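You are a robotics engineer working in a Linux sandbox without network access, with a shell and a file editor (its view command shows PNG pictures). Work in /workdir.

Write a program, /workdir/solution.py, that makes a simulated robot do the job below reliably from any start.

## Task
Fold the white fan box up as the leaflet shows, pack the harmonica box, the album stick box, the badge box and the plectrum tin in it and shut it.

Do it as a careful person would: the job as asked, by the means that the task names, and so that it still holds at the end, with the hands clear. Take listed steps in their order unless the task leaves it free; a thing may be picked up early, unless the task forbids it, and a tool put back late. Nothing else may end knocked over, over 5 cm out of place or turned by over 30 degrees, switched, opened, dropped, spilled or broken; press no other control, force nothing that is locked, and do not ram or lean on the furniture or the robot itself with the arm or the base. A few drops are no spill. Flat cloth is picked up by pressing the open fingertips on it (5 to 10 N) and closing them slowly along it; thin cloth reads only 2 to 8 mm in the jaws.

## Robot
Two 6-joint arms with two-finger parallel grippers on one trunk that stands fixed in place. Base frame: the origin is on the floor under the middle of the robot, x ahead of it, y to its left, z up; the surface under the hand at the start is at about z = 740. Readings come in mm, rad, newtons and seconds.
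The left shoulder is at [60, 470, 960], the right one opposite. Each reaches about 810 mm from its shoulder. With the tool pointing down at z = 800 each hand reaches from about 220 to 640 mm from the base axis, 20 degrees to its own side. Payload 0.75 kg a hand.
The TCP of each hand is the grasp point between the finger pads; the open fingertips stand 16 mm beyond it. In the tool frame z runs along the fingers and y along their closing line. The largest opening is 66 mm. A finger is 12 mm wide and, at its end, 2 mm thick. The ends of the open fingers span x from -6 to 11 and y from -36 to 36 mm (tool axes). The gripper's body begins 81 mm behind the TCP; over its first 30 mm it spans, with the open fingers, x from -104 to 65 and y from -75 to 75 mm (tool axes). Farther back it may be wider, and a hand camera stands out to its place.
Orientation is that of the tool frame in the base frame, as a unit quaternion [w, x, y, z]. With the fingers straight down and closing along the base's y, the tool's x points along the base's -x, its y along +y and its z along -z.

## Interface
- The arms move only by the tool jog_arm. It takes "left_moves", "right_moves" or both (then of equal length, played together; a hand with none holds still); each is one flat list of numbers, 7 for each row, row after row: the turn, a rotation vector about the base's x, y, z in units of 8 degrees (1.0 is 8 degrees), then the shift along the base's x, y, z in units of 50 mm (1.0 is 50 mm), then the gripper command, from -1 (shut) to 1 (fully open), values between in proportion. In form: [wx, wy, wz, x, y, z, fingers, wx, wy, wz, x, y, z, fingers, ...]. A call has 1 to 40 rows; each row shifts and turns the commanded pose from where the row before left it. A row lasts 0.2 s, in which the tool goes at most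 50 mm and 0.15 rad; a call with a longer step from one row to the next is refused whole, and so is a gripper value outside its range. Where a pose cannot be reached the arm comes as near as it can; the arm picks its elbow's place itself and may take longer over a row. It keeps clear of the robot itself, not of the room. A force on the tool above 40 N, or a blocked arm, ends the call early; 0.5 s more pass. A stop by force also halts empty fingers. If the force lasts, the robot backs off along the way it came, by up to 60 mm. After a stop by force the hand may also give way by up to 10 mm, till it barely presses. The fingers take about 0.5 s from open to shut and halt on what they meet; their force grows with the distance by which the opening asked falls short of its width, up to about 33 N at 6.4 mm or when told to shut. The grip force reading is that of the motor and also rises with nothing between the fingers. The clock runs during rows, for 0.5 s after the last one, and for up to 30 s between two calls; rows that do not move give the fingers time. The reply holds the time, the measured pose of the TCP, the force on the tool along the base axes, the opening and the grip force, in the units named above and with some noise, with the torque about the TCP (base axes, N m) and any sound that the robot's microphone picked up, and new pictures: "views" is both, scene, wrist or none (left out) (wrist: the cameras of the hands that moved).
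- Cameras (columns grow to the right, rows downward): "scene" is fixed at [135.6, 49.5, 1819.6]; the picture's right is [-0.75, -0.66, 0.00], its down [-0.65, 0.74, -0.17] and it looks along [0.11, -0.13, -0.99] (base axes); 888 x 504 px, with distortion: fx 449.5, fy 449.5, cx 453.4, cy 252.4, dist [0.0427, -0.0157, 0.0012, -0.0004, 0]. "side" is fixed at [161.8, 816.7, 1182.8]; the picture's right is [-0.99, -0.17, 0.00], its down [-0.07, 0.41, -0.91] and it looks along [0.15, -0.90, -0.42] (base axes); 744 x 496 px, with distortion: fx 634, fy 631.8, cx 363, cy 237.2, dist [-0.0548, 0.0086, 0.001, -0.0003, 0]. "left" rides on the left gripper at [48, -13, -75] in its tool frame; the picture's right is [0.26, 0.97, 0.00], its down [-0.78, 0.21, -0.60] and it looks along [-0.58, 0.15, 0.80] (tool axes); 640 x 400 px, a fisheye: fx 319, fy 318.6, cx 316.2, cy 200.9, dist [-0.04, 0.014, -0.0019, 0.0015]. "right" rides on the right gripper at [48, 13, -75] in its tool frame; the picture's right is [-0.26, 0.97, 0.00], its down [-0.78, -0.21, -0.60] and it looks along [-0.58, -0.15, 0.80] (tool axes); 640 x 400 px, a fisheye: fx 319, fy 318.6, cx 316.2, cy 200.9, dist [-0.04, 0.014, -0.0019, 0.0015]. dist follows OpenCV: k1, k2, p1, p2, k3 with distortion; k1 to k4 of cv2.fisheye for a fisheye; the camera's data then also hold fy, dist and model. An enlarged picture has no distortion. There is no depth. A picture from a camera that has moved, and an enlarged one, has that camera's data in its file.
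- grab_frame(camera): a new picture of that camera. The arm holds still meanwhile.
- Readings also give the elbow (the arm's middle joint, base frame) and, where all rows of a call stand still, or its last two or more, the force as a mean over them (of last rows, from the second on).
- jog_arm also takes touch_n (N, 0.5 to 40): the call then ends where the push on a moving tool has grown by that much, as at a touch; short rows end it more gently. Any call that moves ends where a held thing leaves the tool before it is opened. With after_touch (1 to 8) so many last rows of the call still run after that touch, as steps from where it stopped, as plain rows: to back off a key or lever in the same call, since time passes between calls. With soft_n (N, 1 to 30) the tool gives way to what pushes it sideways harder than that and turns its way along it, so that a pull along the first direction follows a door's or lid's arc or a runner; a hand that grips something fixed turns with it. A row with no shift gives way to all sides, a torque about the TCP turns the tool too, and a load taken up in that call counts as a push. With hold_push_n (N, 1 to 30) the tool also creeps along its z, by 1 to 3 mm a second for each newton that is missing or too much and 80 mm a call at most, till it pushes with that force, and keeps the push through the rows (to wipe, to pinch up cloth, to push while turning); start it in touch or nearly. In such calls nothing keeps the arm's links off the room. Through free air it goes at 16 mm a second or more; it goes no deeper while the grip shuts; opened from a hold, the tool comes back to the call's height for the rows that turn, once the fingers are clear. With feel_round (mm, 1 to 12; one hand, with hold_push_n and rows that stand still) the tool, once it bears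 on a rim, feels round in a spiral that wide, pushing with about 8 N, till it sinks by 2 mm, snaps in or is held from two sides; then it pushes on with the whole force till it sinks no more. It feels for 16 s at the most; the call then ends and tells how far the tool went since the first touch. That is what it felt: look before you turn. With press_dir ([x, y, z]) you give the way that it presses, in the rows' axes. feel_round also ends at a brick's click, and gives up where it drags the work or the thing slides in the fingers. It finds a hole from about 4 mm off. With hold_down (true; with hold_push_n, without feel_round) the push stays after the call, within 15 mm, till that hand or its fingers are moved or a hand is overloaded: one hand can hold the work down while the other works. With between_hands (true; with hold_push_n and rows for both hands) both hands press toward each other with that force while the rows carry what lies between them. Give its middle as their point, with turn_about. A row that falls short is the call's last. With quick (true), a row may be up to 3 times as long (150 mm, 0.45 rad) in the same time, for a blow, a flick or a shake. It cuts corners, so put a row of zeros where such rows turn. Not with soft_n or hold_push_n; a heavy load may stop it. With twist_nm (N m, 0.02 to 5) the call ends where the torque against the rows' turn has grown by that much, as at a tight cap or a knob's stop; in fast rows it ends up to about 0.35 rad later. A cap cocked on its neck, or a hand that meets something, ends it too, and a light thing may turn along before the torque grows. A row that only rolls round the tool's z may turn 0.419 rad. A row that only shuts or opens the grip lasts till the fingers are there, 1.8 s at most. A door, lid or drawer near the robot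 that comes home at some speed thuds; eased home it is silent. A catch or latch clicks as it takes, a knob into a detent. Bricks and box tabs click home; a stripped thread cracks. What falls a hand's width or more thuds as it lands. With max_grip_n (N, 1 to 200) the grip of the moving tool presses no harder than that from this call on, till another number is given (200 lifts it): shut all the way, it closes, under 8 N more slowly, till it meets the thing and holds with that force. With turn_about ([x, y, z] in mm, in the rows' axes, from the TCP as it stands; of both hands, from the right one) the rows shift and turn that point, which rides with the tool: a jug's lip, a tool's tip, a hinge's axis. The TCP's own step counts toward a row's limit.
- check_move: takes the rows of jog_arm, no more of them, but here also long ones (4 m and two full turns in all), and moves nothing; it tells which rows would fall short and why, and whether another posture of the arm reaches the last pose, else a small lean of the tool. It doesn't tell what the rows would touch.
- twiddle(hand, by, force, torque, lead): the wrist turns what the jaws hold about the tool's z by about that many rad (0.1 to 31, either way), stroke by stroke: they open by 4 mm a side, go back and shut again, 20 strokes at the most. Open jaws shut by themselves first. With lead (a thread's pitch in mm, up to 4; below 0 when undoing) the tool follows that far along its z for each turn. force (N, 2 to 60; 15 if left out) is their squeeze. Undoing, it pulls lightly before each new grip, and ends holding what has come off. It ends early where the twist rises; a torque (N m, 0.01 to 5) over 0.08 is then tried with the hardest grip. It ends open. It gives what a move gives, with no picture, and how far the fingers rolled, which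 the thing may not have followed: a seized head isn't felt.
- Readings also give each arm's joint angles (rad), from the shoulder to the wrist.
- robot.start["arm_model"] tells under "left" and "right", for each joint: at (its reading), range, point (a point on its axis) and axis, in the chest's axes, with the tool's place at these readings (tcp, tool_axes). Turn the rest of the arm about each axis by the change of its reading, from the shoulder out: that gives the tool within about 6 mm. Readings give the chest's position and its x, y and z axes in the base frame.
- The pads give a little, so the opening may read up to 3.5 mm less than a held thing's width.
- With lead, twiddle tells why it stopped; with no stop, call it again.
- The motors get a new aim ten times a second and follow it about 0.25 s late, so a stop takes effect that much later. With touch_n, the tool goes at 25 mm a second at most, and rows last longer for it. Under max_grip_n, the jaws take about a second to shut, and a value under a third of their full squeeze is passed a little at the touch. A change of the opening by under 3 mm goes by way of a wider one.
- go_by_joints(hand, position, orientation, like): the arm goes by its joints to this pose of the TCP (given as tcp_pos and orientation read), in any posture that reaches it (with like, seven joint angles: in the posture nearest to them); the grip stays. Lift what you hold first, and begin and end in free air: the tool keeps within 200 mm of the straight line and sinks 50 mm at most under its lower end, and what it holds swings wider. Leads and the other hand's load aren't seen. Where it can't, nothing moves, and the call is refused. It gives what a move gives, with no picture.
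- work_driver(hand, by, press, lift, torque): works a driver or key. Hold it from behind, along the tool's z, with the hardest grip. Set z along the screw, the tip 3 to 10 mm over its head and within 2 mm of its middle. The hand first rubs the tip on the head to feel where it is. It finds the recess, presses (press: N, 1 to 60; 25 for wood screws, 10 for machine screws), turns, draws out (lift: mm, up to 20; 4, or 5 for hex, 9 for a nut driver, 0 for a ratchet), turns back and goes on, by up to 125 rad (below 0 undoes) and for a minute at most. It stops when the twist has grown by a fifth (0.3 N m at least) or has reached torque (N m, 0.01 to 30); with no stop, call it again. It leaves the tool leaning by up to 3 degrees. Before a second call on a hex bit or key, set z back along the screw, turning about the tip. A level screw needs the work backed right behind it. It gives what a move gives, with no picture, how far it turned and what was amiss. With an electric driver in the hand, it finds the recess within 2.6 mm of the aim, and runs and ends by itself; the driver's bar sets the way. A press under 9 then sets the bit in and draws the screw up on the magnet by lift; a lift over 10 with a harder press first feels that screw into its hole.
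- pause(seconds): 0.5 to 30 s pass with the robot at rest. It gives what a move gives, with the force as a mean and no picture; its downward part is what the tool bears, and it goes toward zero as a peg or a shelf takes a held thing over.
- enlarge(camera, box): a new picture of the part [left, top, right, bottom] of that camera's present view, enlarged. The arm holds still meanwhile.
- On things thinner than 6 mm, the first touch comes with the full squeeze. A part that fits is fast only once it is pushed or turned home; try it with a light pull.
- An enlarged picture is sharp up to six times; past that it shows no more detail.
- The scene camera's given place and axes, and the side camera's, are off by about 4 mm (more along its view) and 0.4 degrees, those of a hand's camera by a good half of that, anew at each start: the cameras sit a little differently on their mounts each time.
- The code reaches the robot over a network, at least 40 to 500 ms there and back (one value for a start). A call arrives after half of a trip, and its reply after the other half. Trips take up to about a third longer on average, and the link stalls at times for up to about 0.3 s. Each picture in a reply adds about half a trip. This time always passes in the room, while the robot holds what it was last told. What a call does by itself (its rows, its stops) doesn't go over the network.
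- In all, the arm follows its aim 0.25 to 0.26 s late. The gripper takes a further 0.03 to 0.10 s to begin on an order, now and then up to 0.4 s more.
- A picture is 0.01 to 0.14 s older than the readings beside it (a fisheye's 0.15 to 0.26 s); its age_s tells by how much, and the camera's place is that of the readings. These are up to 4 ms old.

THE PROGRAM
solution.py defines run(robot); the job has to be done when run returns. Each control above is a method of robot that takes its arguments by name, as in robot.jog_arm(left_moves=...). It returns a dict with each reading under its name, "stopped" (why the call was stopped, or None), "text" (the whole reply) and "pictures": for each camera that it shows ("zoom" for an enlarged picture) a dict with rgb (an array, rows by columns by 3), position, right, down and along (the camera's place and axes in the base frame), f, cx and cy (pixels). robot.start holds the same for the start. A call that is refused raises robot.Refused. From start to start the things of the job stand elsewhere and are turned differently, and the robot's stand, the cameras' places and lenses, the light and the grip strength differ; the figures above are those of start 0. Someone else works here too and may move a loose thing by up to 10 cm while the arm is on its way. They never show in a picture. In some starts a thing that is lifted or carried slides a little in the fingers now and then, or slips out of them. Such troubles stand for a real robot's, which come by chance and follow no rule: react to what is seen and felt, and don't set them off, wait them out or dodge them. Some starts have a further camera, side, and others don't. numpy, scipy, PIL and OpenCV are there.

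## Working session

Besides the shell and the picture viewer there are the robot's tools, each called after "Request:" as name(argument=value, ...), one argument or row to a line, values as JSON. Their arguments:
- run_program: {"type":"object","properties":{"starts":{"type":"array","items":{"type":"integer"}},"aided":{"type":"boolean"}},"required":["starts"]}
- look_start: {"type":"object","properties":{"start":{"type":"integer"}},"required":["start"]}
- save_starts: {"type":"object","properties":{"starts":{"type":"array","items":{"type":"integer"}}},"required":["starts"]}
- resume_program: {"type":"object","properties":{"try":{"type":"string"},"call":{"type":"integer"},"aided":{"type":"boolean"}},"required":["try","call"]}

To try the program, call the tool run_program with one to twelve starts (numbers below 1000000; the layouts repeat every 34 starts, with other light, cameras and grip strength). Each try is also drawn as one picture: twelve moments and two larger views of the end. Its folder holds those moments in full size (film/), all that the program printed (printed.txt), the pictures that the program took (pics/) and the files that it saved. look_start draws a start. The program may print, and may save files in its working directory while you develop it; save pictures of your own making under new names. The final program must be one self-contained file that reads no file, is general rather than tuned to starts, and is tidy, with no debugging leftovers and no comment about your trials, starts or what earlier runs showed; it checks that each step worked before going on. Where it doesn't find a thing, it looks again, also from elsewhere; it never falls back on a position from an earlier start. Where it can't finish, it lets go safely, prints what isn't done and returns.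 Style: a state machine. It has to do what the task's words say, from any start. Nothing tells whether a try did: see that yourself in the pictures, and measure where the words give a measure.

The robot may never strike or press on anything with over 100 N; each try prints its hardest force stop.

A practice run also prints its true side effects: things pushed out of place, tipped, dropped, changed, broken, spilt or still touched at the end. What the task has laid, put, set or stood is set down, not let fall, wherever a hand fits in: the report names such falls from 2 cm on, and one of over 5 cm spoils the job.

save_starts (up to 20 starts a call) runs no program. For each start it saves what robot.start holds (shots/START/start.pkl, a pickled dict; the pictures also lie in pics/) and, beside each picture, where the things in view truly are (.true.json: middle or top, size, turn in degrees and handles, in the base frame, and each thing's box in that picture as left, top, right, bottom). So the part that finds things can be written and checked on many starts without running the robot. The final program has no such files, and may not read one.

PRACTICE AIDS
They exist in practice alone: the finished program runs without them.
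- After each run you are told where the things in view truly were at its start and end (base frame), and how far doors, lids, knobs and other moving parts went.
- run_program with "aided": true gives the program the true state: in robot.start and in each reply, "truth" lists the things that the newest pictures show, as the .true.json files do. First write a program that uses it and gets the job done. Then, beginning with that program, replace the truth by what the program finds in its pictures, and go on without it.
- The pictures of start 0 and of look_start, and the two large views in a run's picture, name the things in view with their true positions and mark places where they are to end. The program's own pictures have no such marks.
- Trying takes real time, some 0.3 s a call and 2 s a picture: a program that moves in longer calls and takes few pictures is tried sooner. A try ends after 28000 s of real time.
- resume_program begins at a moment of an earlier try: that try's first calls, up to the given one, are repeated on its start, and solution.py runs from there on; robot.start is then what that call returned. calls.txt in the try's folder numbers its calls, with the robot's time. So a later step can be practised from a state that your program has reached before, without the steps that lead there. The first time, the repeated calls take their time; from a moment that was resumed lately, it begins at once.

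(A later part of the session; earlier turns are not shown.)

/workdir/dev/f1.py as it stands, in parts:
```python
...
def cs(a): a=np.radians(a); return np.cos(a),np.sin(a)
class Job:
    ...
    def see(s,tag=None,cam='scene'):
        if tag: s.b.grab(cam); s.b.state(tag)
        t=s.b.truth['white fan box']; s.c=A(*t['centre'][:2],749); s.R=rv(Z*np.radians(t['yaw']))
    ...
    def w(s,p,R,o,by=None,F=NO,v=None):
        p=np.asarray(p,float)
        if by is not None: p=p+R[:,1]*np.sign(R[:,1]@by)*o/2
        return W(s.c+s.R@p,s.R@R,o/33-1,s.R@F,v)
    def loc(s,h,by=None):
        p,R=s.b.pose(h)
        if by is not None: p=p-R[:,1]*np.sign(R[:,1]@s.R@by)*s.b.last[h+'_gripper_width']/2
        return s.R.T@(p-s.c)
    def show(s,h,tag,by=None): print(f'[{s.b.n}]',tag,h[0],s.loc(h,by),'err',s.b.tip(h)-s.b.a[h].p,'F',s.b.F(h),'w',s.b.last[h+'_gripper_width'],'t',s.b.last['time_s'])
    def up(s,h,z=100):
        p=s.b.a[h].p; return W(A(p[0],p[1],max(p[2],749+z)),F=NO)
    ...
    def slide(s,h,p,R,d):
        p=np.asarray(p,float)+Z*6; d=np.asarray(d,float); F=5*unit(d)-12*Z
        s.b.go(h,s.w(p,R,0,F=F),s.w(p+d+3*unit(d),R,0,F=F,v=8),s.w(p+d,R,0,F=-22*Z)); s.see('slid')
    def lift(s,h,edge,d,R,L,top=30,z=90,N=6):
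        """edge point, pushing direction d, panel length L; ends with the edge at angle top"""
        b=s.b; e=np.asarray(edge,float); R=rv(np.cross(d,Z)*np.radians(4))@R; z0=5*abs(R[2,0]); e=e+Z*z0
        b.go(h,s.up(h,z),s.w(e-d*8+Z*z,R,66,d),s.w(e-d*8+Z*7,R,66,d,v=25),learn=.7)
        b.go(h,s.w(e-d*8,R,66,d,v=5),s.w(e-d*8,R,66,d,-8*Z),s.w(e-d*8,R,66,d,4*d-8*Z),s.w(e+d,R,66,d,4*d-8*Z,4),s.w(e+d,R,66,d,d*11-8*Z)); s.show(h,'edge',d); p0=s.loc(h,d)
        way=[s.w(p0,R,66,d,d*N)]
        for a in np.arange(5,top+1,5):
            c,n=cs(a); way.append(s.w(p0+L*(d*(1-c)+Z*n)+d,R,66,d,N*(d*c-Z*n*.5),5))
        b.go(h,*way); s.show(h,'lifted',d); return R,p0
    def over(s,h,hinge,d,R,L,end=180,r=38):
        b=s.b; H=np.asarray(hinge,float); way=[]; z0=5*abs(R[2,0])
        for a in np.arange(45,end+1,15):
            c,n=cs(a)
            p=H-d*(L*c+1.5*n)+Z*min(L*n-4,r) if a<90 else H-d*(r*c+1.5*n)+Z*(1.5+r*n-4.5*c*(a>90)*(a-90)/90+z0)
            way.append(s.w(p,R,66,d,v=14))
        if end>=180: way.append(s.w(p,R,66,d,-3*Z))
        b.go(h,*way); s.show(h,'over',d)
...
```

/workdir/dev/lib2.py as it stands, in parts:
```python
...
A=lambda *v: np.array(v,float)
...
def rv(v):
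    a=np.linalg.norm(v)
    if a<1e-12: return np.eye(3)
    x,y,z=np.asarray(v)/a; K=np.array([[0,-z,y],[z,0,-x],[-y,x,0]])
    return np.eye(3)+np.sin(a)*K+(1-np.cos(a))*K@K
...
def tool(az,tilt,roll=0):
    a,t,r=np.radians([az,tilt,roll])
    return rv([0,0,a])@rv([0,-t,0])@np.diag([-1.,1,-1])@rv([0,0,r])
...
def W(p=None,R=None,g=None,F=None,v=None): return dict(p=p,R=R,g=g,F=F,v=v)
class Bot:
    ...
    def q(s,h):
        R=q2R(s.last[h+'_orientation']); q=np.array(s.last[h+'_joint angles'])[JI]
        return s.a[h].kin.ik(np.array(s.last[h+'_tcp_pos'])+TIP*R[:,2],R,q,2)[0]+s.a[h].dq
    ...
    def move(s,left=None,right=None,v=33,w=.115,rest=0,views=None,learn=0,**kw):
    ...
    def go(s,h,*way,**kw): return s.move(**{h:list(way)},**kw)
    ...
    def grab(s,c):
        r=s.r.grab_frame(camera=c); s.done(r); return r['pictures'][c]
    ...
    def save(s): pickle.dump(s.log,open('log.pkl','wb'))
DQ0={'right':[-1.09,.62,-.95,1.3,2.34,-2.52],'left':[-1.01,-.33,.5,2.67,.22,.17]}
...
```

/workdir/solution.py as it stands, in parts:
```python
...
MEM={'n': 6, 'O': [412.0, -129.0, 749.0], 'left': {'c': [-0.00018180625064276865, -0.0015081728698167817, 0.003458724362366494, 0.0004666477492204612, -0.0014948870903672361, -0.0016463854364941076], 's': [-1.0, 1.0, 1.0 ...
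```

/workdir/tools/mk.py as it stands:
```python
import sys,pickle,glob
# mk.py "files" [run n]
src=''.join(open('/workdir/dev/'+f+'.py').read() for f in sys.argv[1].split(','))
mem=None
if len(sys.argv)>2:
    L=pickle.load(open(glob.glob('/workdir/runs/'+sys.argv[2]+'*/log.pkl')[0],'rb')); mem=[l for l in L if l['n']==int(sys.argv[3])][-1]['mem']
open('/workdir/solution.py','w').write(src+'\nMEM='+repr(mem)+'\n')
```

View /workdir/start0/pics/000_scene.png

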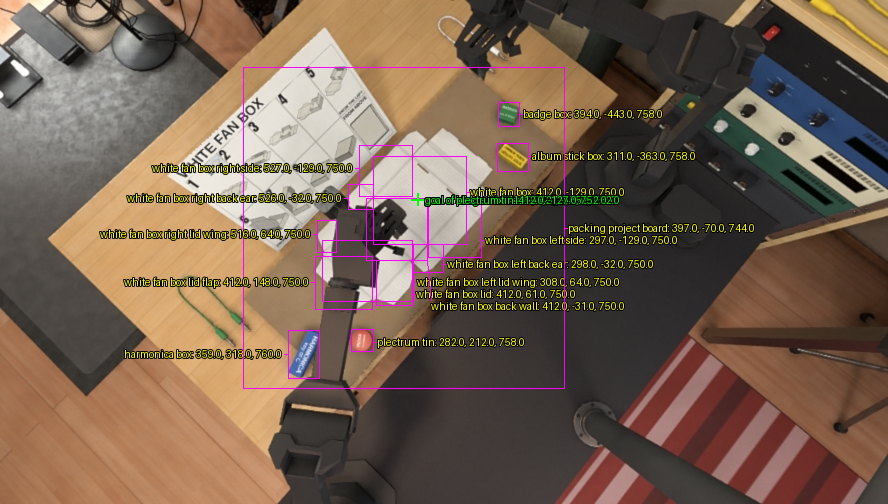

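View /workdir/start0/pics/000_side.png

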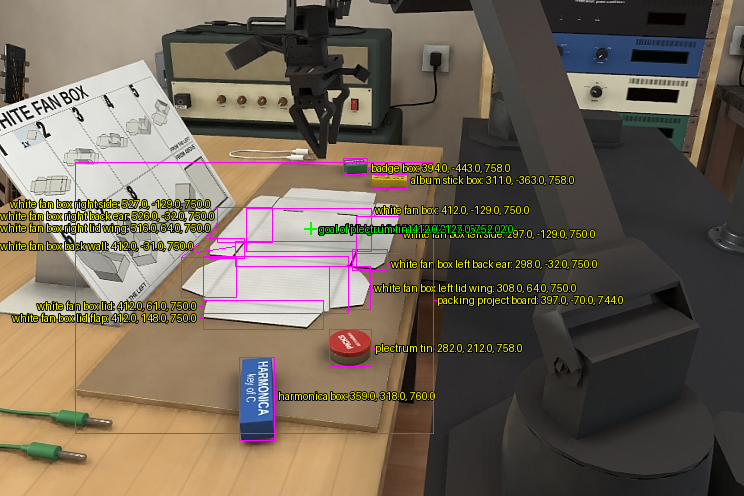

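```bash
cd /workdir; cat runs/023_start0/printed.txt | grep -v "^   " | tail -20; cat > dev/e14.py <<'E'
def run(robot):
    b=Bot(robot,DQ0,MEM); b.grab('scene'); j=Job(b); h='right'
    j.slide('left',(0,35,0),tool(-70,35),(-10,0,0))
    def attempt(sx,yt,lean,N,v,top,key):
        d=-sx*X; R=rv(np.cross(d,Z)*np.radians(lean))@tool(90,yt); e=A(sx*139.4,-40,5*abs(R[2,0]))
        b.go(h,j.w(e+d*12+Z*14,R,66,d),j.w(e+d*12+Z*3,R,66,d,v=6),j.w(e+d*12+Z*3,R,66,d,-3*Z),j.w(e+d*12+Z*10,R,66,d),j.w(e-d*7+Z*12,R,66,d),j.w(e-d*7+Z*6,R,66,d,v=25),learn=.7)
        b.go(h,j.w(e-d*7,R,66,d,v=5),j.w(e-d*7,R,66,d,-8*Z),j.w(e-d*7,R,66,d,4*d-8*Z),j.w(e+d,R,66,d,4*d-8*Z,4),j.w(e+d,R,66,d,d*10-8*Z)); p0=j.loc(h,d)
        way=[j.w(p0,R,66,d,d*N-Z*1)]
        c,n=cs(top); way.append(j.w(p0+51*(d*(1-c)+Z*n)+d,R,66,d,N*d+Z*2,v))
        b.go(h,*way,views='scene'); j.see(); a=b.truth[key]['now']; j.show(h,f'sx {sx} lean {lean} N {N} v {v} z0 {p0[2]-e[2]:.1f} -> {a}',d)
        p=j.loc(h,d); b.go(h,j.w(p,R,66,d),j.w(A(sx*146,-40,p[2]),R,66,d,v=6))
    for sx,key in((-1,'left side'),(1,'right side')):
        b.go(h,j.up(h,70),j.w((sx*148,-40,70),tool(90,14),66,-sx*X))
        for lean,N,v in((4,6,15),(10,6,15),(4,9,15),(10,9,15),(0,7,15),(4,7,8)):
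            attempt(sx,10,lean,N if sx<0 else N-2,v,15,key)
    b.save()
E
python3 tools/mk.py lib2,f1,e14 018 6
```

```text
[19] sx -1 yt 14 lean 18 N 7 z0 1.6 -> 0.1 r [-148.7  -40.9    2.7] err [ -3.1   0.1 -14.4] F [-0.3 -2.5  6.1] w 65.5 t 34.3
[23] sx -1 yt 14 lean 14 N 5 z0 1.3 -> 1.4 r [-132.7  -37.    20.7] err [5.6 0.  4.4] F [ 0.6  0.5 -2.3] w 65.9 t 41.8
[27] sx -1 yt 14 lean 14 N 9 z0 1.6 -> 0.1 r [-124.   -38.9   23.9] err [15.5 -0.8  7.8] F [-0.8 -0.1 -2.5] w 65.9 t 49.7
[31] sx -1 yt 0 lean 14 N 7 z0 0.1 -> 1.1 r [-127.4  -41.2   19.6] err [11.   0.5  6. ] F [ 0.3  1.  -2.1] w 65.9 t 58.5
[35] sx -1 yt 25 lean 14 N 7 z0 2.9 -> 0.1 r [-123.7  -35.8   24.9] err [14.3 -1.1  6.7] F [ 1.4  0.1 -1.2] w 65.9 t 67.6
[40] sx 1 yt 14 lean 10 N 5 z0 -6.2 -> 0.1 r [138.1 -42.7   7.7] err [-7.7  3.  -0.9] F [ 5.3  2.5 -1.2] w 65.9 t 78.5
[44] sx 1 yt 14 lean 14 N 5 z0 -0.1 -> 0.1 r [127.7 -32.8  15.1] err [-7.7  7.4  0.5] F [ 4.5  2.4 -2.3] w 65.9 t 86.2
[48] sx 1 yt 14 lean 18 N 5 z0 -0.0 -> 0.3 r [129.  -30.9  15.3] err [-6.2  7.9  0.6] F [ 5.6  2.8 -2. ] w 65.9 t 94.5
[52] sx 1 yt 14 lean 14 N 3 z0 -0.0 -> 0.2 r [131.8 -31.9  14.9] err [-3.7  6.   0. ] F [ 3.6  2.1 -1.6] w 65.9 t 102.9
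[56] sx 1 yt 14 lean 14 N 7 z0 -0.1 -> 0.1 r [124.9 -23.8  13.6] err [-11.6  13.2  -0.7] F [ 4.5  3.5 -2.1] w 65.9 t 110.8
  IK right [111.3 -30.9  20. ] 17.1 [ 0.5  1.2  0.4  0.1  1.7 -1.1]
  IK right [111.3 -30.9  14. ] 20.7 [ 0.5  1.2  0.4  0.1  1.7 -1.1]
  IK right [111.3 -30.9  11. ] 22.7 [ 0.5  1.2  0.4  0.1  1.7 -1.1]
  IK right [111.3 -30.9   8. ] 24.7 [ 0.5  1.2  0.4  0.1  1.7 -1.1]
  IK right [111.3 -30.9   8. ] 24.7 [ 0.5  1.2  0.4  0.1  1.7 -1.1]
  IK right [111.3 -30.9   8. ] 24.7 [ 0.5  1.2  0.4  0.1  1.7 -1.1]
  IK right [108.3 -31.1   8. ] 5.7 [ 0.5  1.2  0.5  0.1  1.7 -1.1]
[60] sx 1 yt 0 lean 14 N 5 z0 1.4 -> 0.1 r [124.  -18.5  16.8] err [-7.6 11.3  1.6] F [ 5.3  3.2 -1.5] w 65.9 t 119.6
  IK right [109.9 -31.   24.8] 3.7 [ 0.5  1.2  0.4  0.1  1.7 -1.1]
[64] sx 1 yt 25 lean 14 N 5 z0 -5.5 -> 0.1 r [140.3 -33.1   9.5] err [-7.2  8.6 -0.6] F [ 5.3  1.6 -2.6] w 65.9 t 128.8
```

Request:
resume_program(
  try="018_start0",
  call=6,
  aided=true,
)

```text
start 0: the program ran to its end; ended at 106 s after 53 calls; force stops 0; side effects: fan box is still touched; picture: runs/024_start0/film.png
truly, at the start (base frame, mm): white fan box middle [412.0, -129.0, 750.0], turned 0.0 degrees; harmonica box middle [359.0, 318.0, 760.0], turned 108.0 degrees; white fan box inside top [412.0, -127.0, 752.0], turned 0.0 degrees; album stick box middle [311.0, -363.0, 758.0], turned -176.0 degrees; badge box middle [394.0, -443.0, 758.0], turned -158.0 degrees; plectrum tin middle [282.0, 212.0, 758.0], turned -55.0 degrees; white fan box left lid wing middle [308.0, 64.0, 750.0], turned to 0.0 degrees (shut 90.0, open 0.0); white fan box lid middle [412.0, 61.0, 750.0], turned to 0.0 degrees (shut 90.0, open 0.0); white fan box left back ear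 middle [298.0, -32.0, 750.0], turned to 0.0 degrees (shut 90.0, open 0.0); white fan box back wall middle [412.0, -31.0, 750.0], turned to -0.0 degrees (shut 90.0, open 0.0); packing project board middle [397.0, -70.0, 744.0], turned -90.0 degrees; white fan box lid flap middle [412.0, 148.0, 750.0], turned to 0.0 degrees (shut 90.0, open 0.0); white fan box left side middle [297.0, -129.0, 750.0], turned to 0.0 degrees (shut 90.0, open 0.0); white fan box right lid wing middle [516.0, 64.0, 750.0], turned to 0.0 degrees (shut 90.0, open 0.0); white fan box right back ear middle [526.0, -32.0, 750.0], turned to 0.0 degrees (shut 90.0, open 0.0); white fan box right side middle [527.0, -129.0, 750.0], turned to 0.0 degrees (shut 90.0, open 0.0)
truly, at the end (base frame, mm): white fan box middle [401.0, -125.0, 750.0], turned 2.0 degrees; harmonica box middle [359.0, 318.0, 760.0], turned 108.0 degrees; white fan box inside top [401.0, -124.0, 752.0], turned 2.0 degrees; album stick box middle [311.0, -363.0, 758.0], turned -176.0 degrees; badge box middle [394.0, -443.0, 758.0], turned -158.0 degrees; plectrum tin middle [282.0, 212.0, 758.0], turned -55.0 degrees; packing project board middle [397.0, -70.0, 744.0], turned -90.0 degrees; white fan box right side middle [515.0, -121.0, 750.0], turned to 0.1 degrees (shut 90.0, open 0.0); white fan box back wall middle [397.0, -28.0, 750.0], turned to 0.2 degrees (shut 90.0, open 0.0); white fan box right front ear middle [519.0, -219.0, 751.0], turned to 0.0 degrees (shut 90.0, open 0.0); white fan box left side middle [286.0, -130.0, 751.0], turned to 0.1 degrees (shut 90.0, open 0.0); white fan box left back ear middle [283.0, -33.0, 751.0], turned to 0.2 degrees (shut 90.0, open 0.0); white fan box right back ear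 middle [512.0, -25.0, 751.0], turned to 0.3 degrees (shut 90.0, open 0.0); white fan box front wall middle [404.0, -223.0, 751.0], turned to 0.0 degrees (shut 90.0, open 0.0); white fan box lid middle [394.0, 64.0, 751.0], turned to -0.2 degrees (shut 90.0, open 0.0); white fan box wall top middle [405.0, -251.0, 751.0], turned to 0.0 degrees (shut 90.0, open 0.0)
truly, parts that move: white fan box left lid wing turns from 90 (shut) to 0 (open) degrees: 0 at the start, 0 to 0 on the way, 0 at the end; white fan box lid turns from 90 (shut) to 0 (open) degrees: 0 at the start, -0.2 to 0 on the way, -0.2 at the end; white fan box left back ear turns from 90 (shut) to 0 (open) degrees: 0 at the start, 0 to 0.2 on the way, 0.2 at the end; white fan box back wall turns from 90 (shut) to 0 (open) degrees: -0 at the start, -0 to 0.2 on the way, 0.2 at the end; white fan box lid flap turns from 90 (shut) to 0 (open) degrees: 0 at the start, 0 to 0 on the way, 0 at the end; white fan box left side turns from 90 (shut) to 0 (open) degrees: 0 at the start, 0 to 12.6 on the way, 0.1 at the end; white fan box right lid wing turns from 90 (shut) to 0 (open) degrees: 0 at the start, 0 to 0 on the way, 0 at the end; white fan box right back ear turns from 90 (shut) to 0 (open) degrees: 0 at the start, 0 to 0.3 on the way, 0.3 at the end
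[9] slid box [-16.   2.   1.] 0.0 0 {}
[13] sx -1 lean 4 N 6 v 15 z0 0.4 -> 1.4 r [-126.9  -36.9   18.6] err [12.2  1.8  4.5] F [ 0.2 -0.5 -1.5] w 65.9 t 21.5
[17] sx -1 lean 10 N 6 v 15 z0 0.6 -> 0.2 r [-130.6  -37.1   18.5] err [8.6 2.6 4.1] F [ 0.2 -0.4 -1.7] w 65.9 t 28.8
[21] sx -1 lean 4 N 9 v 15 z0 0.4 -> 11.3 r [-138.8  -40.5   11.2] err [-0.8 -0.7 -3.5] F [-8.6 -1.5 -3.8] w 65.9 t 35.7
[25] sx -1 lean 10 N 9 v 15 z0 0.8 -> 12.6 r [-139.9  -39.1   12.7] err [-0.7 -0.4 -2.4] F [-8.6 -1.8 -3.7] w 65.9 t 42.6
[29] sx -1 lean 0 N 7 v 15 z0 5.7 -> 0.1 r [-101.6  -40.    25.4] err [15.   0.8  6.5] F [ 0.8  0.7 -1.4] w 65.9 t 50.0
[33] sx -1 lean 4 N 7 v 8 z0 0.5 -> 8.1 r [-138.7  -40.9   12.7] err [-0.4  0.1 -2.1] F [-5.  -1.4 -3.8] w 65.9 t 58.1
[38] sx 1 lean 4 N 4 v 15 z0 -0.7 -> 0.5 r [130.9 -37.2  11.1] err [-5.   3.6 -1.9] F [ 2.6  2.1 -1.9] w 65.9 t 67.9
[42] sx 1 lean 10 N 4 v 15 z0 -0.6 -> 0.2 r [131.4 -35.8  13.2] err [-3.8  4.6 -0. ] F [ 4.8  1.7 -1.9] w 65.9 t 75.2
[46] sx 1 lean 4 N 7 v 15 z0 -0.8 -> 0.1 r [132.5 -38.8  13.2] err [-2.7  0.6  0.4] F [ 3.6  1.8 -1.8] w 65.9 t 82.1
[50] sx 1 lean 10 N 7 v 15 z0 -0.4 -> 0.1 r [128.9 -34.2  13.7] err [-6.8  5.   0.5] F [ 4.5  3.6 -0.6] w 65.9 t 89.1
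[54] sx 1 lean 0 N 5 v 15 z0 1.4 -> 0.1 r [127.2 -32.3  14.3] err [-8.7  7.1 -0.6] F [ 3.7  2.2 -1.2] w 65.9 t 96.7
[58] sx 1 lean 4 N 5 v 8 z0 -0.6 -> 0.1 r [126.3 -32.4  12. ] err [-9.   7.1 -1.1] F [ 4.   2.  -1.6] w 65.9 t 104.3
```

```bash
cd /workdir; for r in 019 020 021 022; do echo == $r; sed -n '/^def run/,/^MEM/p' runs/${r}_start0/solution.py | grep -v ^MEM | cut -c1-260; grep -v "^   " runs/${r}_start0/printed.txt | cut -c1-170 | head -24; done
```

```text
== 019
def run(robot):
    b=Bot(robot,DQ0,MEM); b.grab('scene'); j=Job(b); h='right'; d=X
    R=rv(np.cross(d,Z)*np.radians(4))@tool(90,14); p0=j.loc(h,d); j.show(h,'edge',d)
    b.go(h,j.w(p0,R,66,d,d*6),views='scene'); j.show(h,'unload',d); b.state()
    for a in(5,10,14,18,22,26,30,35):
        c,n=cs(a); b.go(h,j.w(p0+51*(d*(1-c)+Z*n)+d,R,66,d,6*d,2.5),views='scene'); j.show(h,a,d); print('    ',b.truth['left side']['now'])
    b.save()

[16] edge r [-140.8  -43.2    2. ] err [-0.5 -1.9  0.7] F [-11.8  -5.5   1.7] w 65.9 t 28.7
[17] unload r [-139.2  -43.3    1.9] err [ 1.6 -0.2 -0. ] F [-4.   2.7 -1.9] w 65.9 t 30.1
[17]  box [-9.  2.  1.] 1.0 0 {}
[18] 5 r [-138.7  -43.2    5.2] err [ 0.9 -0.1 -1.3] F [-5.8 -1.  -4.2] w 65.9 t 31.3
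[19] 10 r [-138.   -43.3    9.2] err [ 1.  -0.3 -1.8] F [-5.4 -1.  -3.7] w 65.9 t 32.5
[20] 14 r [-126.2  -42.5   17.2] err [12.  -0.3  3.4] F [-0.3 -0.4 -1.9] w 65.9 t 33.7
[21] 18 r [-125.3  -42.4   20.6] err [12.  -0.1  3.4] F [ 0.2  0.  -1.9] w 65.9 t 34.9
[22] 22 r [-123.4  -42.3   23.6] err [12.6  0.1  3. ] F [ 0.8  0.4 -2. ] w 65.9 t 36.1
[23] 26 r [-121.5  -42.4   27.7] err [13.1  0.   3.9] F [ 0.2 -0.2 -1.8] w 65.9 t 37.3
[24] 30 r [-120.4  -42.6   30.5] err [12.5 -0.1  3.5] F [ 0.4 -0.9 -2.1] w 65.9 t 38.5
[25] 35 r [-118.3  -43.3   34.2] err [12.2 -0.9  3.5] F [-0.4 -0.5 -2.4] w 65.9 t 39.7
== 020
def run(robot):
    b=Bot(robot,DQ0,MEM); b.grab('scene'); j=Job(b); h='right'; d=X
    R=rv(np.cross(d,Z)*np.radians(4))@tool(90,14); p0=j.loc(h,d); j.show(h,'edge',d)
    b.go('left',W(F=-30*Z)); j.show('left','hold')
    b.go(h,j.w(p0,R,66,d,d*12),views='scene'); j.show(h,'unload',d); b.state()
    for a in(5,9,13,17,22,28,35):
        c,n=cs(a); b.go(h,j.w(p0+51*(d*(1-c)+Z*n)+d,R,66,d,12*(d*c-Z*n)+Z*2,2.5),views='scene'); j.show(h,a,d); print('    ',b.truth['left side']['now'],b.truth['white fan box']['centre'])
        if a in(9,17): b.zoom('side',j.P(-135,-40,8),14)
    b.save()

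[16] edge r [-140.8  -43.2    2. ] err [-0.5 -1.9  0.7] F [-11.8  -5.5   1.7] w 65.9 t 28.7
[17] hold l [-1.2 36.1  8.1] err [2.8 3.1 2.1] F [ 0.9 -1.  29.1] w 0.1 t 29.9
[18] unload r [-137.7  -43.8    2.4] err [ 3.1 -0.4  0.4] F [-12.2  -4.8  -2. ] w 65.9 t 31.0
[18]  box [-8.  3.  1.] 1.0 0 {'ls': 1}
[19] 5 r [-115.2  -42.9   13.2] err [24.3 -1.5  7.8] F [ 0.   0.2 -2.3] w 65.9 t 32.2
[20] 9 r [-114.6  -42.3   15.4] err [24.4 -0.7  6.6] F [ 0.5  0.6 -1.7] w 65.9 t 33.4
[22] 13 r [-114.4  -42.8   19.4] err [24.  -1.2  6.9] F [ 0.1 -0.3 -1.3] w 65.9 t 35.0
[23] 17 r [-114.2  -43.6   21.4] err [23.3 -2.   5.6] F [ 0.2 -0.7 -1.9] w 65.9 t 36.1
[25] 22 r [-114.4  -43.4   25.3] err [21.6 -1.7  5.3] F [ 0.4  0.4 -1.2] w 65.9 t 37.7
[26] 28 r [-115.   -44.9   28.6] err [18.7 -2.8  3.5] F [ 0.   0.2 -2.3] w 65.9 t 39.1
[27] 35 r [-113.9  -45.7   33.8] err [16.5 -3.7  3.3] F [-0.7  0.1 -1.2] w 65.9 t 40.6
== 021
def run(robot):
    b=Bot(robot,DQ0,MEM); b.grab('scene'); j=Job(b); h='right'; d=X
    R=rv(np.cross(d,Z)*np.radians(4))@tool(90,14); p0=j.loc(h,d); j.show(h,'edge',d)
    zz=lambda: b.zoom('side',j.P(-135,-43,8),35)
    zz()
    b.go(h,j.w(p0,R,66,d,d*3.5)); j.show(h,'unload',d); zz()
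    for a in(5,9,13,17,22,28,35):
        c,n=cs(a); b.go(h,j.w(p0+51*(d*(1-c)+Z*n)+d*.5,R,66,d,3*(d*c-Z*n)+Z*1.5,2.5)); j.show(h,a,d); zz(); print('    ',b.truth['left side']['now'],b.truth['white fan box']['centre'])
    b.save()

[16] edge r [-140.8  -43.2    2. ] err [-0.5 -1.9  0.7] F [-11.8  -5.5   1.7] w 65.9 t 28.7
[18] unload r [-139.1  -43.6    1.9] err [ 1.7 -0.5  0. ] F [-0.8  1.7 -2.1] w 65.9 t 30.4
[20] 5 r [-138.7  -44.     5.5] err [ 1.3 -1.  -1. ] F [-3.  -1.3 -4.2] w 65.9 t 31.8
[22] 9 r [-133.5  -40.4   12.4] err [6.2 2.6 2.8] F [-0.5  0.  -2. ] w 65.9 t 33.2
[24] 13 r [-131.4  -41.3   16.5] err [7.5 1.4 3.3] F [-1.  -0.4 -2. ] w 65.9 t 34.6
[26] 17 r [-131.2  -41.2   19.1] err [6.8 1.5 2.3] F [-0.4  0.7 -2. ] w 65.9 t 36.0
[28] 22 r [-129.7  -41.5   23.5] err [6.8 1.3 2.6] F [ 0.2  0.  -2. ] w 65.9 t 37.4
[30] 28 r [-128.1  -41.8   27.6] err [6.2 1.1 1.9] F [-0.2  0.7 -1.8] w 65.9 t 38.9
[32] 35 r [-124.3  -42.7   33. ] err [6.7 0.  1.9] F [ 0.   1.1 -2.7] w 65.9 t 40.9
== 022
def run(robot):
    b=Bot(robot,DQ0,MEM); b.grab('scene'); j=Job(b); h='right'
    def attempt(sx,yt,lean,N,top,key):
        d=-sx*X; R=rv(np.cross(d,Z)*np.radians(lean))@tool(90,yt); e=A(sx*139.4,-40,5*abs(R[2,0]))
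        b.go(h,j.w(e-d*8+Z*12,R,66,d),j.w(e-d*8+Z*6,R,66,d,v=25),learn=.7)
        b.go(h,j.w(e-d*8,R,66,d,v=5),j.w(e-d*8,R,66,d,-8*Z),j.w(e-d*8,R,66,d,4*d-8*Z),j.w(e+d,R,66,d,4*d-8*Z,4),j.w(e+d,R,66,d,d*10-8*Z),views='scene'); p0=j.loc(h,d); a0=b.truth[key]['now']
        way=[j.w(p0,R,66,d,d*N)]
        for a in np.linspace(0,top,int(top/4)+1)[1:]:
            c,n=cs(a); way.append(j.w(p0+51*(d*(1-c)+Z*n)+d,R,66,d,N*d+Z*2,4))
        b.go(h,*way,views='scene'); j.see(); a=b.truth[key]['now']; j.show(h,f'sx {sx} yt {yt} lean {lean} N {N} top {top}: {a0} -> {a}',d)
        p=j.loc(h,d); b.go(h,j.w(p,R,66,d),j.w(A(sx*148,-40,p[2]),R,66,d,v=6))
        return a>15
    for sx,key in((1,'right side'),(-1,'left side')):
        b.go(h,j.up(h,70),j.w((sx*148,-40,70),tool(90,14),66,-sx*X))
        for yt,lean,N in((14,6,7),(14,14,7),(0,4,7),(0,14,7),(0,24,7)):
            attempt(sx,yt,4,6,6,key)
            if attempt(sx,yt,lean,N,28,key): break
    b.save()

[11] sx 1 yt 14 lean 4 N 6 top 6: 0.0 -> 5.6 r [138.1 -41.    6.2] err [ 0.6 -0.8 -0.2] F [10.4  2.1 -2.9] w 65.9 t 18.6
[15] sx 1 yt 14 lean 6 N 7 top 28: 0.6 -> 0.1 r [117.8 -30.3  21.5] err [-13.3   9.   -2.8] F [ 2.6  1.6 -1.5] w 65.9 t 26.0
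[19] sx 1 yt 14 lean 4 N 6 top 6: 0.0 -> 6.3 r [138.5 -38.    6.8] err [0.8 0.  0.6] F [ 9.1  2.3 -3.3] w 65.9 t 33.4
[23] sx 1 yt 14 lean 14 N 7 top 28: 0.7 -> 26.9 r [133.6 -40.9  24.1] err [ 0.8 -1.8 -0.9] F [10.   1.7 -2.9] w 65.9 t 41.0
[28] sx -1 yt 14 lean 4 N 6 top 6: 0.0 -> 4.4 r [-140.6  -41.     5.8] err [-0.5 -0.2 -1.4] F [-6.6 -2.2 -3.1] w 65.9 t 50.4
[32] sx -1 yt 14 lean 6 N 7 top 28: 1.0 -> 0.1 r [-121.   -35.    30.1] err [13.3  1.2  4.7] F [-0.2  0.3 -1.7] w 65.9 t 57.9
[36] sx -1 yt 14 lean 4 N 6 top 6: 0.0 -> 3.8 r [-140.3  -42.1    5.3] err [-1.  -0.1 -1.9] F [-6.8 -2.6 -4.7] w 65.9 t 65.0
[40] sx -1 yt 14 lean 14 N 7 top 28: 1.4 -> 26.2 r [-135.4  -37.7   24.3] err [-0.3 -0.1 -2.1] F [-6.2 -2.4 -2.6] w 65.9 t 72.6
```

```bash
cd /workdir; cat > dev/e14.py <<'E'
def run(robot):
    b=Bot(robot,DQ0,MEM); b.grab('scene'); j=Job(b); h='right'
    j.slide('left',(0,35,0),tool(-70,35),(-10,0,0))
    def attempt(sx,yt,lean,yaw,N,v,top,key):
        d=-sx*X; R=tool(90,yt); u=-R[:,0]*np.sign(R[2,0]); R=rv(Z*np.radians(yaw)*np.sign(np.cross(u,d)[2]))@rv(np.cross(d,Z)*np.radians(lean))@R; e=A(sx*139.4,-40,5*abs(R[2,0]))-d*5*np.sin(np.radians(yaw))
        b.go(h,j.w(e+d*12+Z*14,R,66,d),j.w(e+d*12+Z*3,R,66,d,v=6),j.w(e+d*12+Z*3,R,66,d,-3*Z),j.w(e+d*12+Z*10,R,66,d),j.w(e-d*7+Z*12,R,66,d),j.w(e-d*7+Z*6,R,66,d,v=25),learn=.7)
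        b.go(h,j.w(e-d*7,R,66,d,v=5),j.w(e-d*7,R,66,d,-8*Z),j.w(e-d*7,R,66,d,4*d-8*Z),j.w(e+d,R,66,d,4*d-8*Z,4),j.w(e+d,R,66,d,d*(N+2)-8*Z)); p0=j.loc(h,d)
        way=[j.w(p0,R,66,d,d*N-Z*1)]
        c,n=cs(top); way.append(j.w(p0+51*(d*(1-c)+Z*n)+d,R,66,d,N*d+Z*2,v))
        b.go(h,*way,views='scene'); j.see(); a=b.truth[key]['now']; j.show(h,f'sx {sx} lean {lean} yaw {yaw} N {N} v {v} z0 {p0[2]-e[2]:.1f} -> {a} box {j.c[:2]}',d)
        p=j.loc(h,d); b.go(h,j.w(p,R,66,d),j.w(A(sx*146,-40,p[2]),R,66,d,v=6))
    for sx,key in((1,'right side'),(-1,'left side')):
        b.move(left=[W(F=-32*Z+sx*4*X)],right=[j.up(h,70),j.w((sx*148,-40,70),tool(90,14),66,-sx*X)])
        for lean,yaw,N,v in((6,12,11,8),(6,0,11,8),(6,12,14,8),(14,12,11,8),(6,12,9,8),(6,12,11,15)):
            attempt(sx,10,lean,yaw,N,v,15,key)
    b.save()
E
python3 tools/mk.py lib2,f1,e14 018 6
```

```text
(no output)
```

Request:
resume_program(
  try="018_start0",
  call=6,
  aided=true,
)

```text
start 0: the program ran to its end; ended at 105 s after 53 calls; force stops 0; side effects: fan box is still touched; picture: runs/025_start0/film.png
truly, at the start (base frame, mm): white fan box middle [412.0, -129.0, 750.0], turned 0.0 degrees; harmonica box middle [359.0, 318.0, 760.0], turned 108.0 degrees; white fan box inside top [412.0, -127.0, 752.0], turned 0.0 degrees; album stick box middle [311.0, -363.0, 758.0], turned -176.0 degrees; badge box middle [394.0, -443.0, 758.0], turned -158.0 degrees; plectrum tin middle [282.0, 212.0, 758.0], turned -55.0 degrees; white fan box left lid wing middle [308.0, 64.0, 750.0], turned to 0.0 degrees (shut 90.0, open 0.0); white fan box lid middle [412.0, 61.0, 750.0], turned to 0.0 degrees (shut 90.0, open 0.0); white fan box left back ear middle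 [298.0, -32.0, 750.0], turned to 0.0 degrees (shut 90.0, open 0.0); white fan box back wall middle [412.0, -31.0, 750.0], turned to -0.0 degrees (shut 90.0, open 0.0); packing project board middle [397.0, -70.0, 744.0], turned -90.0 degrees; white fan box lid flap middle [412.0, 148.0, 750.0], turned to 0.0 degrees (shut 90.0, open 0.0); white fan box left side middle [297.0, -129.0, 750.0], turned to 0.0 degrees (shut 90.0, open 0.0); white fan box right lid wing middle [516.0, 64.0, 750.0], turned to 0.0 degrees (shut 90.0, open 0.0); white fan box right back ear middle [526.0, -32.0, 750.0], turned to 0.0 degrees (shut 90.0, open 0.0); white fan box right side middle [527.0, -129.0, 750.0], turned to 0.0 degrees (shut 90.0, open 0.0)
truly, at the end (base frame, mm): white fan box middle [396.0, -125.0, 750.0], turned 1.0 degrees; harmonica box middle [359.0, 318.0, 760.0], turned 108.0 degrees; white fan box inside top [396.0, -123.0, 752.0], turned 1.0 degrees; album stick box middle [311.0, -363.0, 758.0], turned -176.0 degrees; badge box middle [394.0, -443.0, 758.0], turned -158.0 degrees; plectrum tin middle [282.0, 212.0, 758.0], turned -55.0 degrees; packing project board middle [397.0, -70.0, 744.0], turned -90.0 degrees; white fan box left side middle [282.0, -128.0, 751.0], turned to 1.7 degrees (shut 90.0, open 0.0); white fan box back wall middle [394.0, -28.0, 750.0], turned to 0.3 degrees (shut 90.0, open 0.0); white fan box left front ear middle [284.0, -225.0, 751.0], turned to 0.1 degrees (shut 90.0, open 0.0); white fan box left back ear middle [280.0, -31.0, 751.0], turned to 0.6 degrees (shut 90.0, open 0.0); white fan box right side middle [511.0, -123.0, 753.0], turned to 5.1 degrees (shut 90.0, open 0.0); white fan box right back ear middle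 [509.0, -26.0, 753.0], turned to 0.5 degrees (shut 90.0, open 0.0); white fan box front wall middle [398.0, -222.0, 751.0], turned to 0.1 degrees (shut 90.0, open 0.0); white fan box lid middle [392.0, 64.0, 751.0], turned to -0.2 degrees (shut 90.0, open 0.0); white fan box wall top middle [399.0, -251.0, 751.0], turned to 0.0 degrees (shut 90.0, open 0.0)
truly, parts that move: white fan box left lid wing turns from 90 (shut) to 0 (open) degrees: 0 at the start, 0 to 0 on the way, 0 at the end; white fan box lid turns from 90 (shut) to 0 (open) degrees: 0 at the start, -0.2 to 0 on the way, -0.2 at the end; white fan box left back ear turns from 90 (shut) to 0 (open) degrees: 0 at the start, 0 to 0.6 on the way, 0.6 at the end; white fan box back wall turns from 90 (shut) to 0 (open) degrees: -0 at the start, -0 to 0.3 on the way, 0.3 at the end; white fan box lid flap turns from 90 (shut) to 0 (open) degrees: 0 at the start, 0 to 0 on the way, 0 at the end; white fan box left side turns from 90 (shut) to 0 (open) degrees: 0 at the start, 0 to 15.8 on the way, 1.7 at the end; white fan box right lid wing turns from 90 (shut) to 0 (open) degrees: 0 at the start, 0 to 0 on the way, 0 at the end; white fan box right back ear turns from 90 (shut) to 0 (open) degrees: 0 at the start, 0 to 0.6 on the way, 0.5 at the end
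[9] slid box [-16.   2.   1.] 0.0 0 {}
[13] sx 1 lean 6 yaw 12 N 11 v 8 z0 -0.7 -> 14.8 box [ 395. -127.] r [138.9 -40.8  13.6] err [ 0.9 -1.1  0.2] F [13.1  1.9 -2.7] w 65.9 t 21.9
[17] sx 1 lean 6 yaw 0 N 11 v 8 z0 -0.6 -> 16.4 box [ 395. -127.] r [135.5 -40.6  14.8] err [ 0.8 -0.6  1.3] F [14.2  1.7 -3.1] w 65.9 t 29.6
[21] sx 1 lean 6 yaw 12 N 14 v 8 z0 -0.6 -> 18.1 box [ 394. -127.] r [137.9 -38.3  15.6] err [ 0.3 -0.7  2.2] F [14.4  1.8 -0.6] w 65.9 t 37.2
[25] sx 1 lean 14 yaw 12 N 11 v 8 z0 -0.4 -> 19.2 box [ 394. -127.] r [137.2 -40.   15.1] err [ 0.4 -0.5  1.4] F [12.8  2.3 -1.9] w 65.9 t 44.7
[29] sx 1 lean 6 yaw 12 N 9 v 8 z0 -0.4 -> 18.7 box [ 394. -127.] r [137.2 -40.1  13.8] err [ 0.5 -0.2  0.2] F [11.3  1.1 -2.5] w 65.9 t 52.0
[33] sx 1 lean 6 yaw 12 N 11 v 15 z0 -0.6 -> 18.4 box [ 394. -126.] r [136.8 -40.4  13.4] err [ 0.6 -0.   0. ] F [13.2  1.5 -2.1] w 65.9 t 59.2
[38] sx -1 lean 6 yaw 12 N 11 v 8 z0 0.5 -> 12.2 box [ 394. -126.] r [-141.5  -40.7   12. ] err [-1.  -0.2 -2.7] F [-11.6  -3.   -4.4] w 65.9 t 69.4
[42] sx -1 lean 6 yaw 0 N 11 v 8 z0 0.6 -> 13.0 box [ 394. -126.] r [-138.7  -41.4   12.6] err [-1.2 -0.  -2.3] F [-10.4  -1.3  -4.9] w 65.9 t 76.7
[46] sx -1 lean 6 yaw 12 N 14 v 8 z0 0.3 -> 11.8 box [ 396. -125.] r [-141.3  -40.4   11.9] err [-0.7 -0.7 -2.8] F [-14.   -1.5  -3.4] w 66.0 t 84.3
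   49 ["right hand out of reach, approached as far as the arm can: row 3 (row 3: the arm would meet the robot's body; short by 6.0 mm and 0.017 rad)"]
   50 ["right hand out of reach, approached as far as the arm can: row 1 (row 1: the arm would meet the robot's body; short by 17.0 mm and 0.017 rad)"]
[50] sx -1 lean 14 yaw 12 N 11 v 8 z0 0.8 -> 0.1 box [ 396. -125.] r [-147.8  -39.4    1.7] err [ -2.8  -0.3 -13.2] F [-1.2 -1.  12.6] w 65.5 t 90.2
   51 ["right hand out of reach, approached as far as the arm can: row 1 (row 1: the arm would meet the robot's body; short by 29.0 mm and 0.052 rad)"]
[54] sx -1 lean 6 yaw 12 N 9 v 8 z0 0.6 -> 9.0 box [ 396. -125.] r [-141.7  -39.3   13.2] err [-1.1 -0.8 -1.5] F [-5.4 -0.2 -3.9] w 66.0 t 96.9
[58] sx -1 lean 6 yaw 12 N 11 v 15 z0 0.6 -> 15.8 box [ 396. -125.] r [-140.4  -43.8   15.5] err [-0.2 -0.7  0.8] F [-10.1  -1.   -4.5] w 66.0 t 103.7
```

```bash
cd /workdir
python3 - <<'E'
s=open('dev/f1.py').read()
i=s.index('    def lift('); k=s.index('    def over(')
s=s[:i]+'''    def lift(s,h,edge,d,R,L,top=30,z=90,N=12,lean=6,yaw=10,brace=None):
        """edge point, pushing direction d, panel length L; ends with the edge at angle top"""
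        b=s.b; u=-R[:,0]*np.sign(R[2,0]); R=rv(Z*np.radians(yaw)*np.sign(np.cross(u,d)[2]))@rv(np.cross(d,Z)*np.radians(lean))@R
        e=np.asarray(edge,float)+Z*5*abs(R[2,0])-d*5*np.sin(np.radians(yaw)); o='left' if h=='right' else 'right'
        b.move(**{h:[s.up(h,z),s.w(e-d*7+Z*z,R,66,d),s.w(e-d*7+Z*6,R,66,d,v=25)],o:[W(F=-32*Z-4*d)]}); b.a[h].c+=.7*(b.q(h)-b.a[h].q)
        b.go(h,s.w(e-d*7,R,66,d,v=5),s.w(e-d*7,R,66,d,-8*Z),s.w(e-d*7,R,66,d,4*d-8*Z),s.w(e+d,R,66,d,4*d-8*Z,4),s.w(e+d,R,66,d,d*(N+2)-8*Z)); s.show(h,'edge',d); p0=s.loc(h,d)
        way=[s.w(p0,R,66,d,d*N-Z)]
        for a in np.linspace(0,top,4)[1:]:
            c,n=cs(a); way.append(s.w(p0+L*(d*(1-c)+Z*n)+d,R,66,d,d*(N if a<top else N*.6)+Z*2,9))
        b.go(h,*way); s.show(h,'lifted',d); return R,p0
'''+s[k:]
open('dev/f1.py','w').write(s)
E
python3 tools/mk.py lib2,f1,e10
```

```text
(no output)
```

Request:
run_program(
  starts=[0],
  aided=true,
)

```text
start 0: the program ran to its end; ended at 71 s after 46 calls; force stops 0; side effects: fan box is still touched; picture: runs/026_start0/film.png
truly, at the start (base frame, mm): white fan box middle [412.0, -129.0, 750.0], turned 0.0 degrees; harmonica box middle [359.0, 318.0, 760.0], turned 108.0 degrees; white fan box inside top [412.0, -127.0, 752.0], turned 0.0 degrees; album stick box middle [311.0, -363.0, 758.0], turned -176.0 degrees; badge box middle [394.0, -443.0, 758.0], turned -158.0 degrees; plectrum tin middle [282.0, 212.0, 758.0], turned -55.0 degrees; white fan box left lid wing middle [308.0, 64.0, 750.0], turned to 0.0 degrees (shut 90.0, open 0.0); white fan box lid middle [412.0, 61.0, 750.0], turned to 0.0 degrees (shut 90.0, open 0.0); white fan box left back ear middle [298.0, -32.0, 750.0], turned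 to 0.0 degrees (shut 90.0, open 0.0); white fan box back wall middle [412.0, -31.0, 750.0], turned to -0.0 degrees (shut 90.0, open 0.0); packing project board middle [397.0, -70.0, 744.0], turned -90.0 degrees; white fan box lid flap middle [412.0, 148.0, 750.0], turned to 0.0 degrees (shut 90.0, open 0.0); white fan box left side middle [297.0, -129.0, 750.0], turned to 0.0 degrees (shut 90.0, open 0.0); white fan box right lid wing middle [516.0, 64.0, 750.0], turned to 0.0 degrees (shut 90.0, open 0.0); white fan box right back ear middle [526.0, -32.0, 750.0], turned to 0.0 degrees (shut 90.0, open 0.0); white fan box right side middle [527.0, -129.0, 750.0], turned to 0.0 degrees (shut 90.0, open 0.0)
truly, at the end (base frame, mm): white fan box middle [393.0, -121.0, 750.0], turned 0.0 degrees; harmonica box middle [359.0, 318.0, 760.0], turned 108.0 degrees; white fan box inside top [393.0, -119.0, 752.0], turned 0.0 degrees; album stick box middle [311.0, -363.0, 758.0], turned -176.0 degrees; badge box middle [394.0, -443.0, 758.0], turned -158.0 degrees; plectrum tin middle [282.0, 212.0, 758.0], turned -55.0 degrees; white fan box front wall middle [394.0, -218.0, 750.0], turned to 0.0 degrees (shut 90.0, open 0.0); white fan box wall top middle [394.0, -247.0, 751.0], turned to 0.0 degrees (shut 90.0, open 0.0); packing project board middle [397.0, -70.0, 744.0], turned -90.0 degrees; white fan box back wall middle [393.0, -23.0, 750.0], turned to 0.0 degrees (shut 90.0, open 0.0); white fan box left back ear middle [278.0, -25.0, 752.0], turned to 0.1 degrees (shut 90.0, open 0.0); white fan box right side middle [508.0, -120.0, 751.0], turned to 0.1 degrees (shut 90.0, open 0.0); white fan box inner wall middle [395.0, -275.0, 751.0], turned to 0.0 degrees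 (shut 90.0, open 0.0); white fan box right front ear middle [509.0, -217.0, 751.0], turned to 0.0 degrees (shut 90.0, open 0.0); white fan box left side middle [279.0, -121.0, 752.0], turned to 3.4 degrees (shut 90.0, open 0.0); white fan box left front ear middle [280.0, -219.0, 752.0], turned to 0.0 degrees (shut 90.0, open 0.0)
truly, parts that move: white fan box left lid wing turns from 90 (shut) to 0 (open) degrees: 0 at the start, 0 to 0 on the way, 0 at the end; white fan box lid turns from 90 (shut) to 0 (open) degrees: 0 at the start, -0.2 to 0 on the way, -0 at the end; white fan box left back ear turns from 90 (shut) to 0 (open) degrees: 0 at the start, 0 to 0.1 on the way, 0.1 at the end; white fan box back wall turns from 90 (shut) to 0 (open) degrees: -0 at the start, -0 to 0.2 on the way, 0 at the end; white fan box lid flap turns from 90 (shut) to 0 (open) degrees: 0 at the start, 0 to 0 on the way, 0 at the end; white fan box left side turns from 90 (shut) to 0 (open) degrees: 0 at the start, 0 to 3.4 on the way, 3.4 at the end; white fan box right lid wing turns from 90 (shut) to 0 (open) degrees: 0 at the start, 0 to 0 on the way, 0 at the end; white fan box right back ear turns from 90 (shut) to 0 (open) degrees: 0 at the start, 0 to 0.7 on the way, 0.7 at the end
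[4] hold l [-0.  34.9  8.3] err [-0.  -0.1  2.3] F [ 2.2 -2.7 22.3] w 0.0 t 7.6
[6] slid box [-11.   1.   1.] 0.0 0 {}
[8] edge r [139.4 -40.3   0.9] err [ 0.1 -0.7 -0.5] F [16.3  1.2  9.8] w 65.9 t 15.8
[9] lifted r [117.7 -29.6  21.3] err [-13.9   9.7  -4.3] F [ 3.5  2.3 -0.7] w 65.9 t 17.5
[10] over r [ 51.3 -42.5   5. ] err [ 0.4 -2.4 -2.3] F [ 2.3 -0.6  2.1] w 65.9 t 20.4
[11] pressed box [-12.   2.   1.] 0.0 0 {}
[13] free box [-12.   2.   1.] 0.0 0 {}
[15] edge r [-141.3  -41.     1.8] err [-2.1 -0.8  0.5] F [-15.3  -2.1   1.2] w 65.9 t 27.8
[16] lifted r [-119.6  -38.7   32.9] err [13.8  1.6  6.6] F [ 0.  -0.1 -2.5] w 65.9 t 29.5
[17] over r [-52.4 -42.5   4.3] err [-1.6 -2.2 -2.9] F [0.9 1.5 1.5] w 65.8 t 32.4
[18] pressed box [-11.   2.   1.] 0.0 0 {'ls': 3}
[20] free box [-11.   2.   1.] 0.0 0 {'ls': 3}
[23] ear r [ 55.  -38.3  27.5] err [ 0.4 -1.2 -0.5] F [-2.5 -2.8  0.9] w 0.0 t 39.9
[24] ear pushed box [-11.   2.   1.] 0.0 0 {'ls': 3}
[26] ear free box [-12.   2.   1.] 0.0 0 {'ls': 3}
[28] ear r [-53.6 -36.9  28.3] err [1.  0.2 0.3] F [-1.9 -1.   0.7] w 0.0 t 47.2
[29] ear pushed box [-12.   2.   1.] 1.0 0 {'ls': 3}
[31] ear free box [-12.   2.   1.] 1.0 0 {'ls': 3}
[35] hold r [ -1.2 -25.2   5.8] err [-1.2 -0.2 -0.2] F [ 4.2  4.8 18.8] w 0.0 t 56.1
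[37] ear l [58.4 32.6 25.2] err [-1.   1.3 -2.8] F [-3.1  4.4  1. ] w 0.0 t 60.9
[38] ear pushed box [-18.   8.   1.] 0.0 0 {'ls': 3}
[40] ear free box [-18.   8.   1.] 0.0 0 {'ls': 3}
[42] ear l [-51.3  31.6  26.6] err [-1.5  0.4 -1.4] F [-1.7  3.7  0.9] w 0.0 t 68.3
[43] ear pushed box [-18.   8.   1.] 0.0 0 {'ls': 3}
[45] ear free box [-19.   8.   1.] 0.0 0 {'ls': 3}
```

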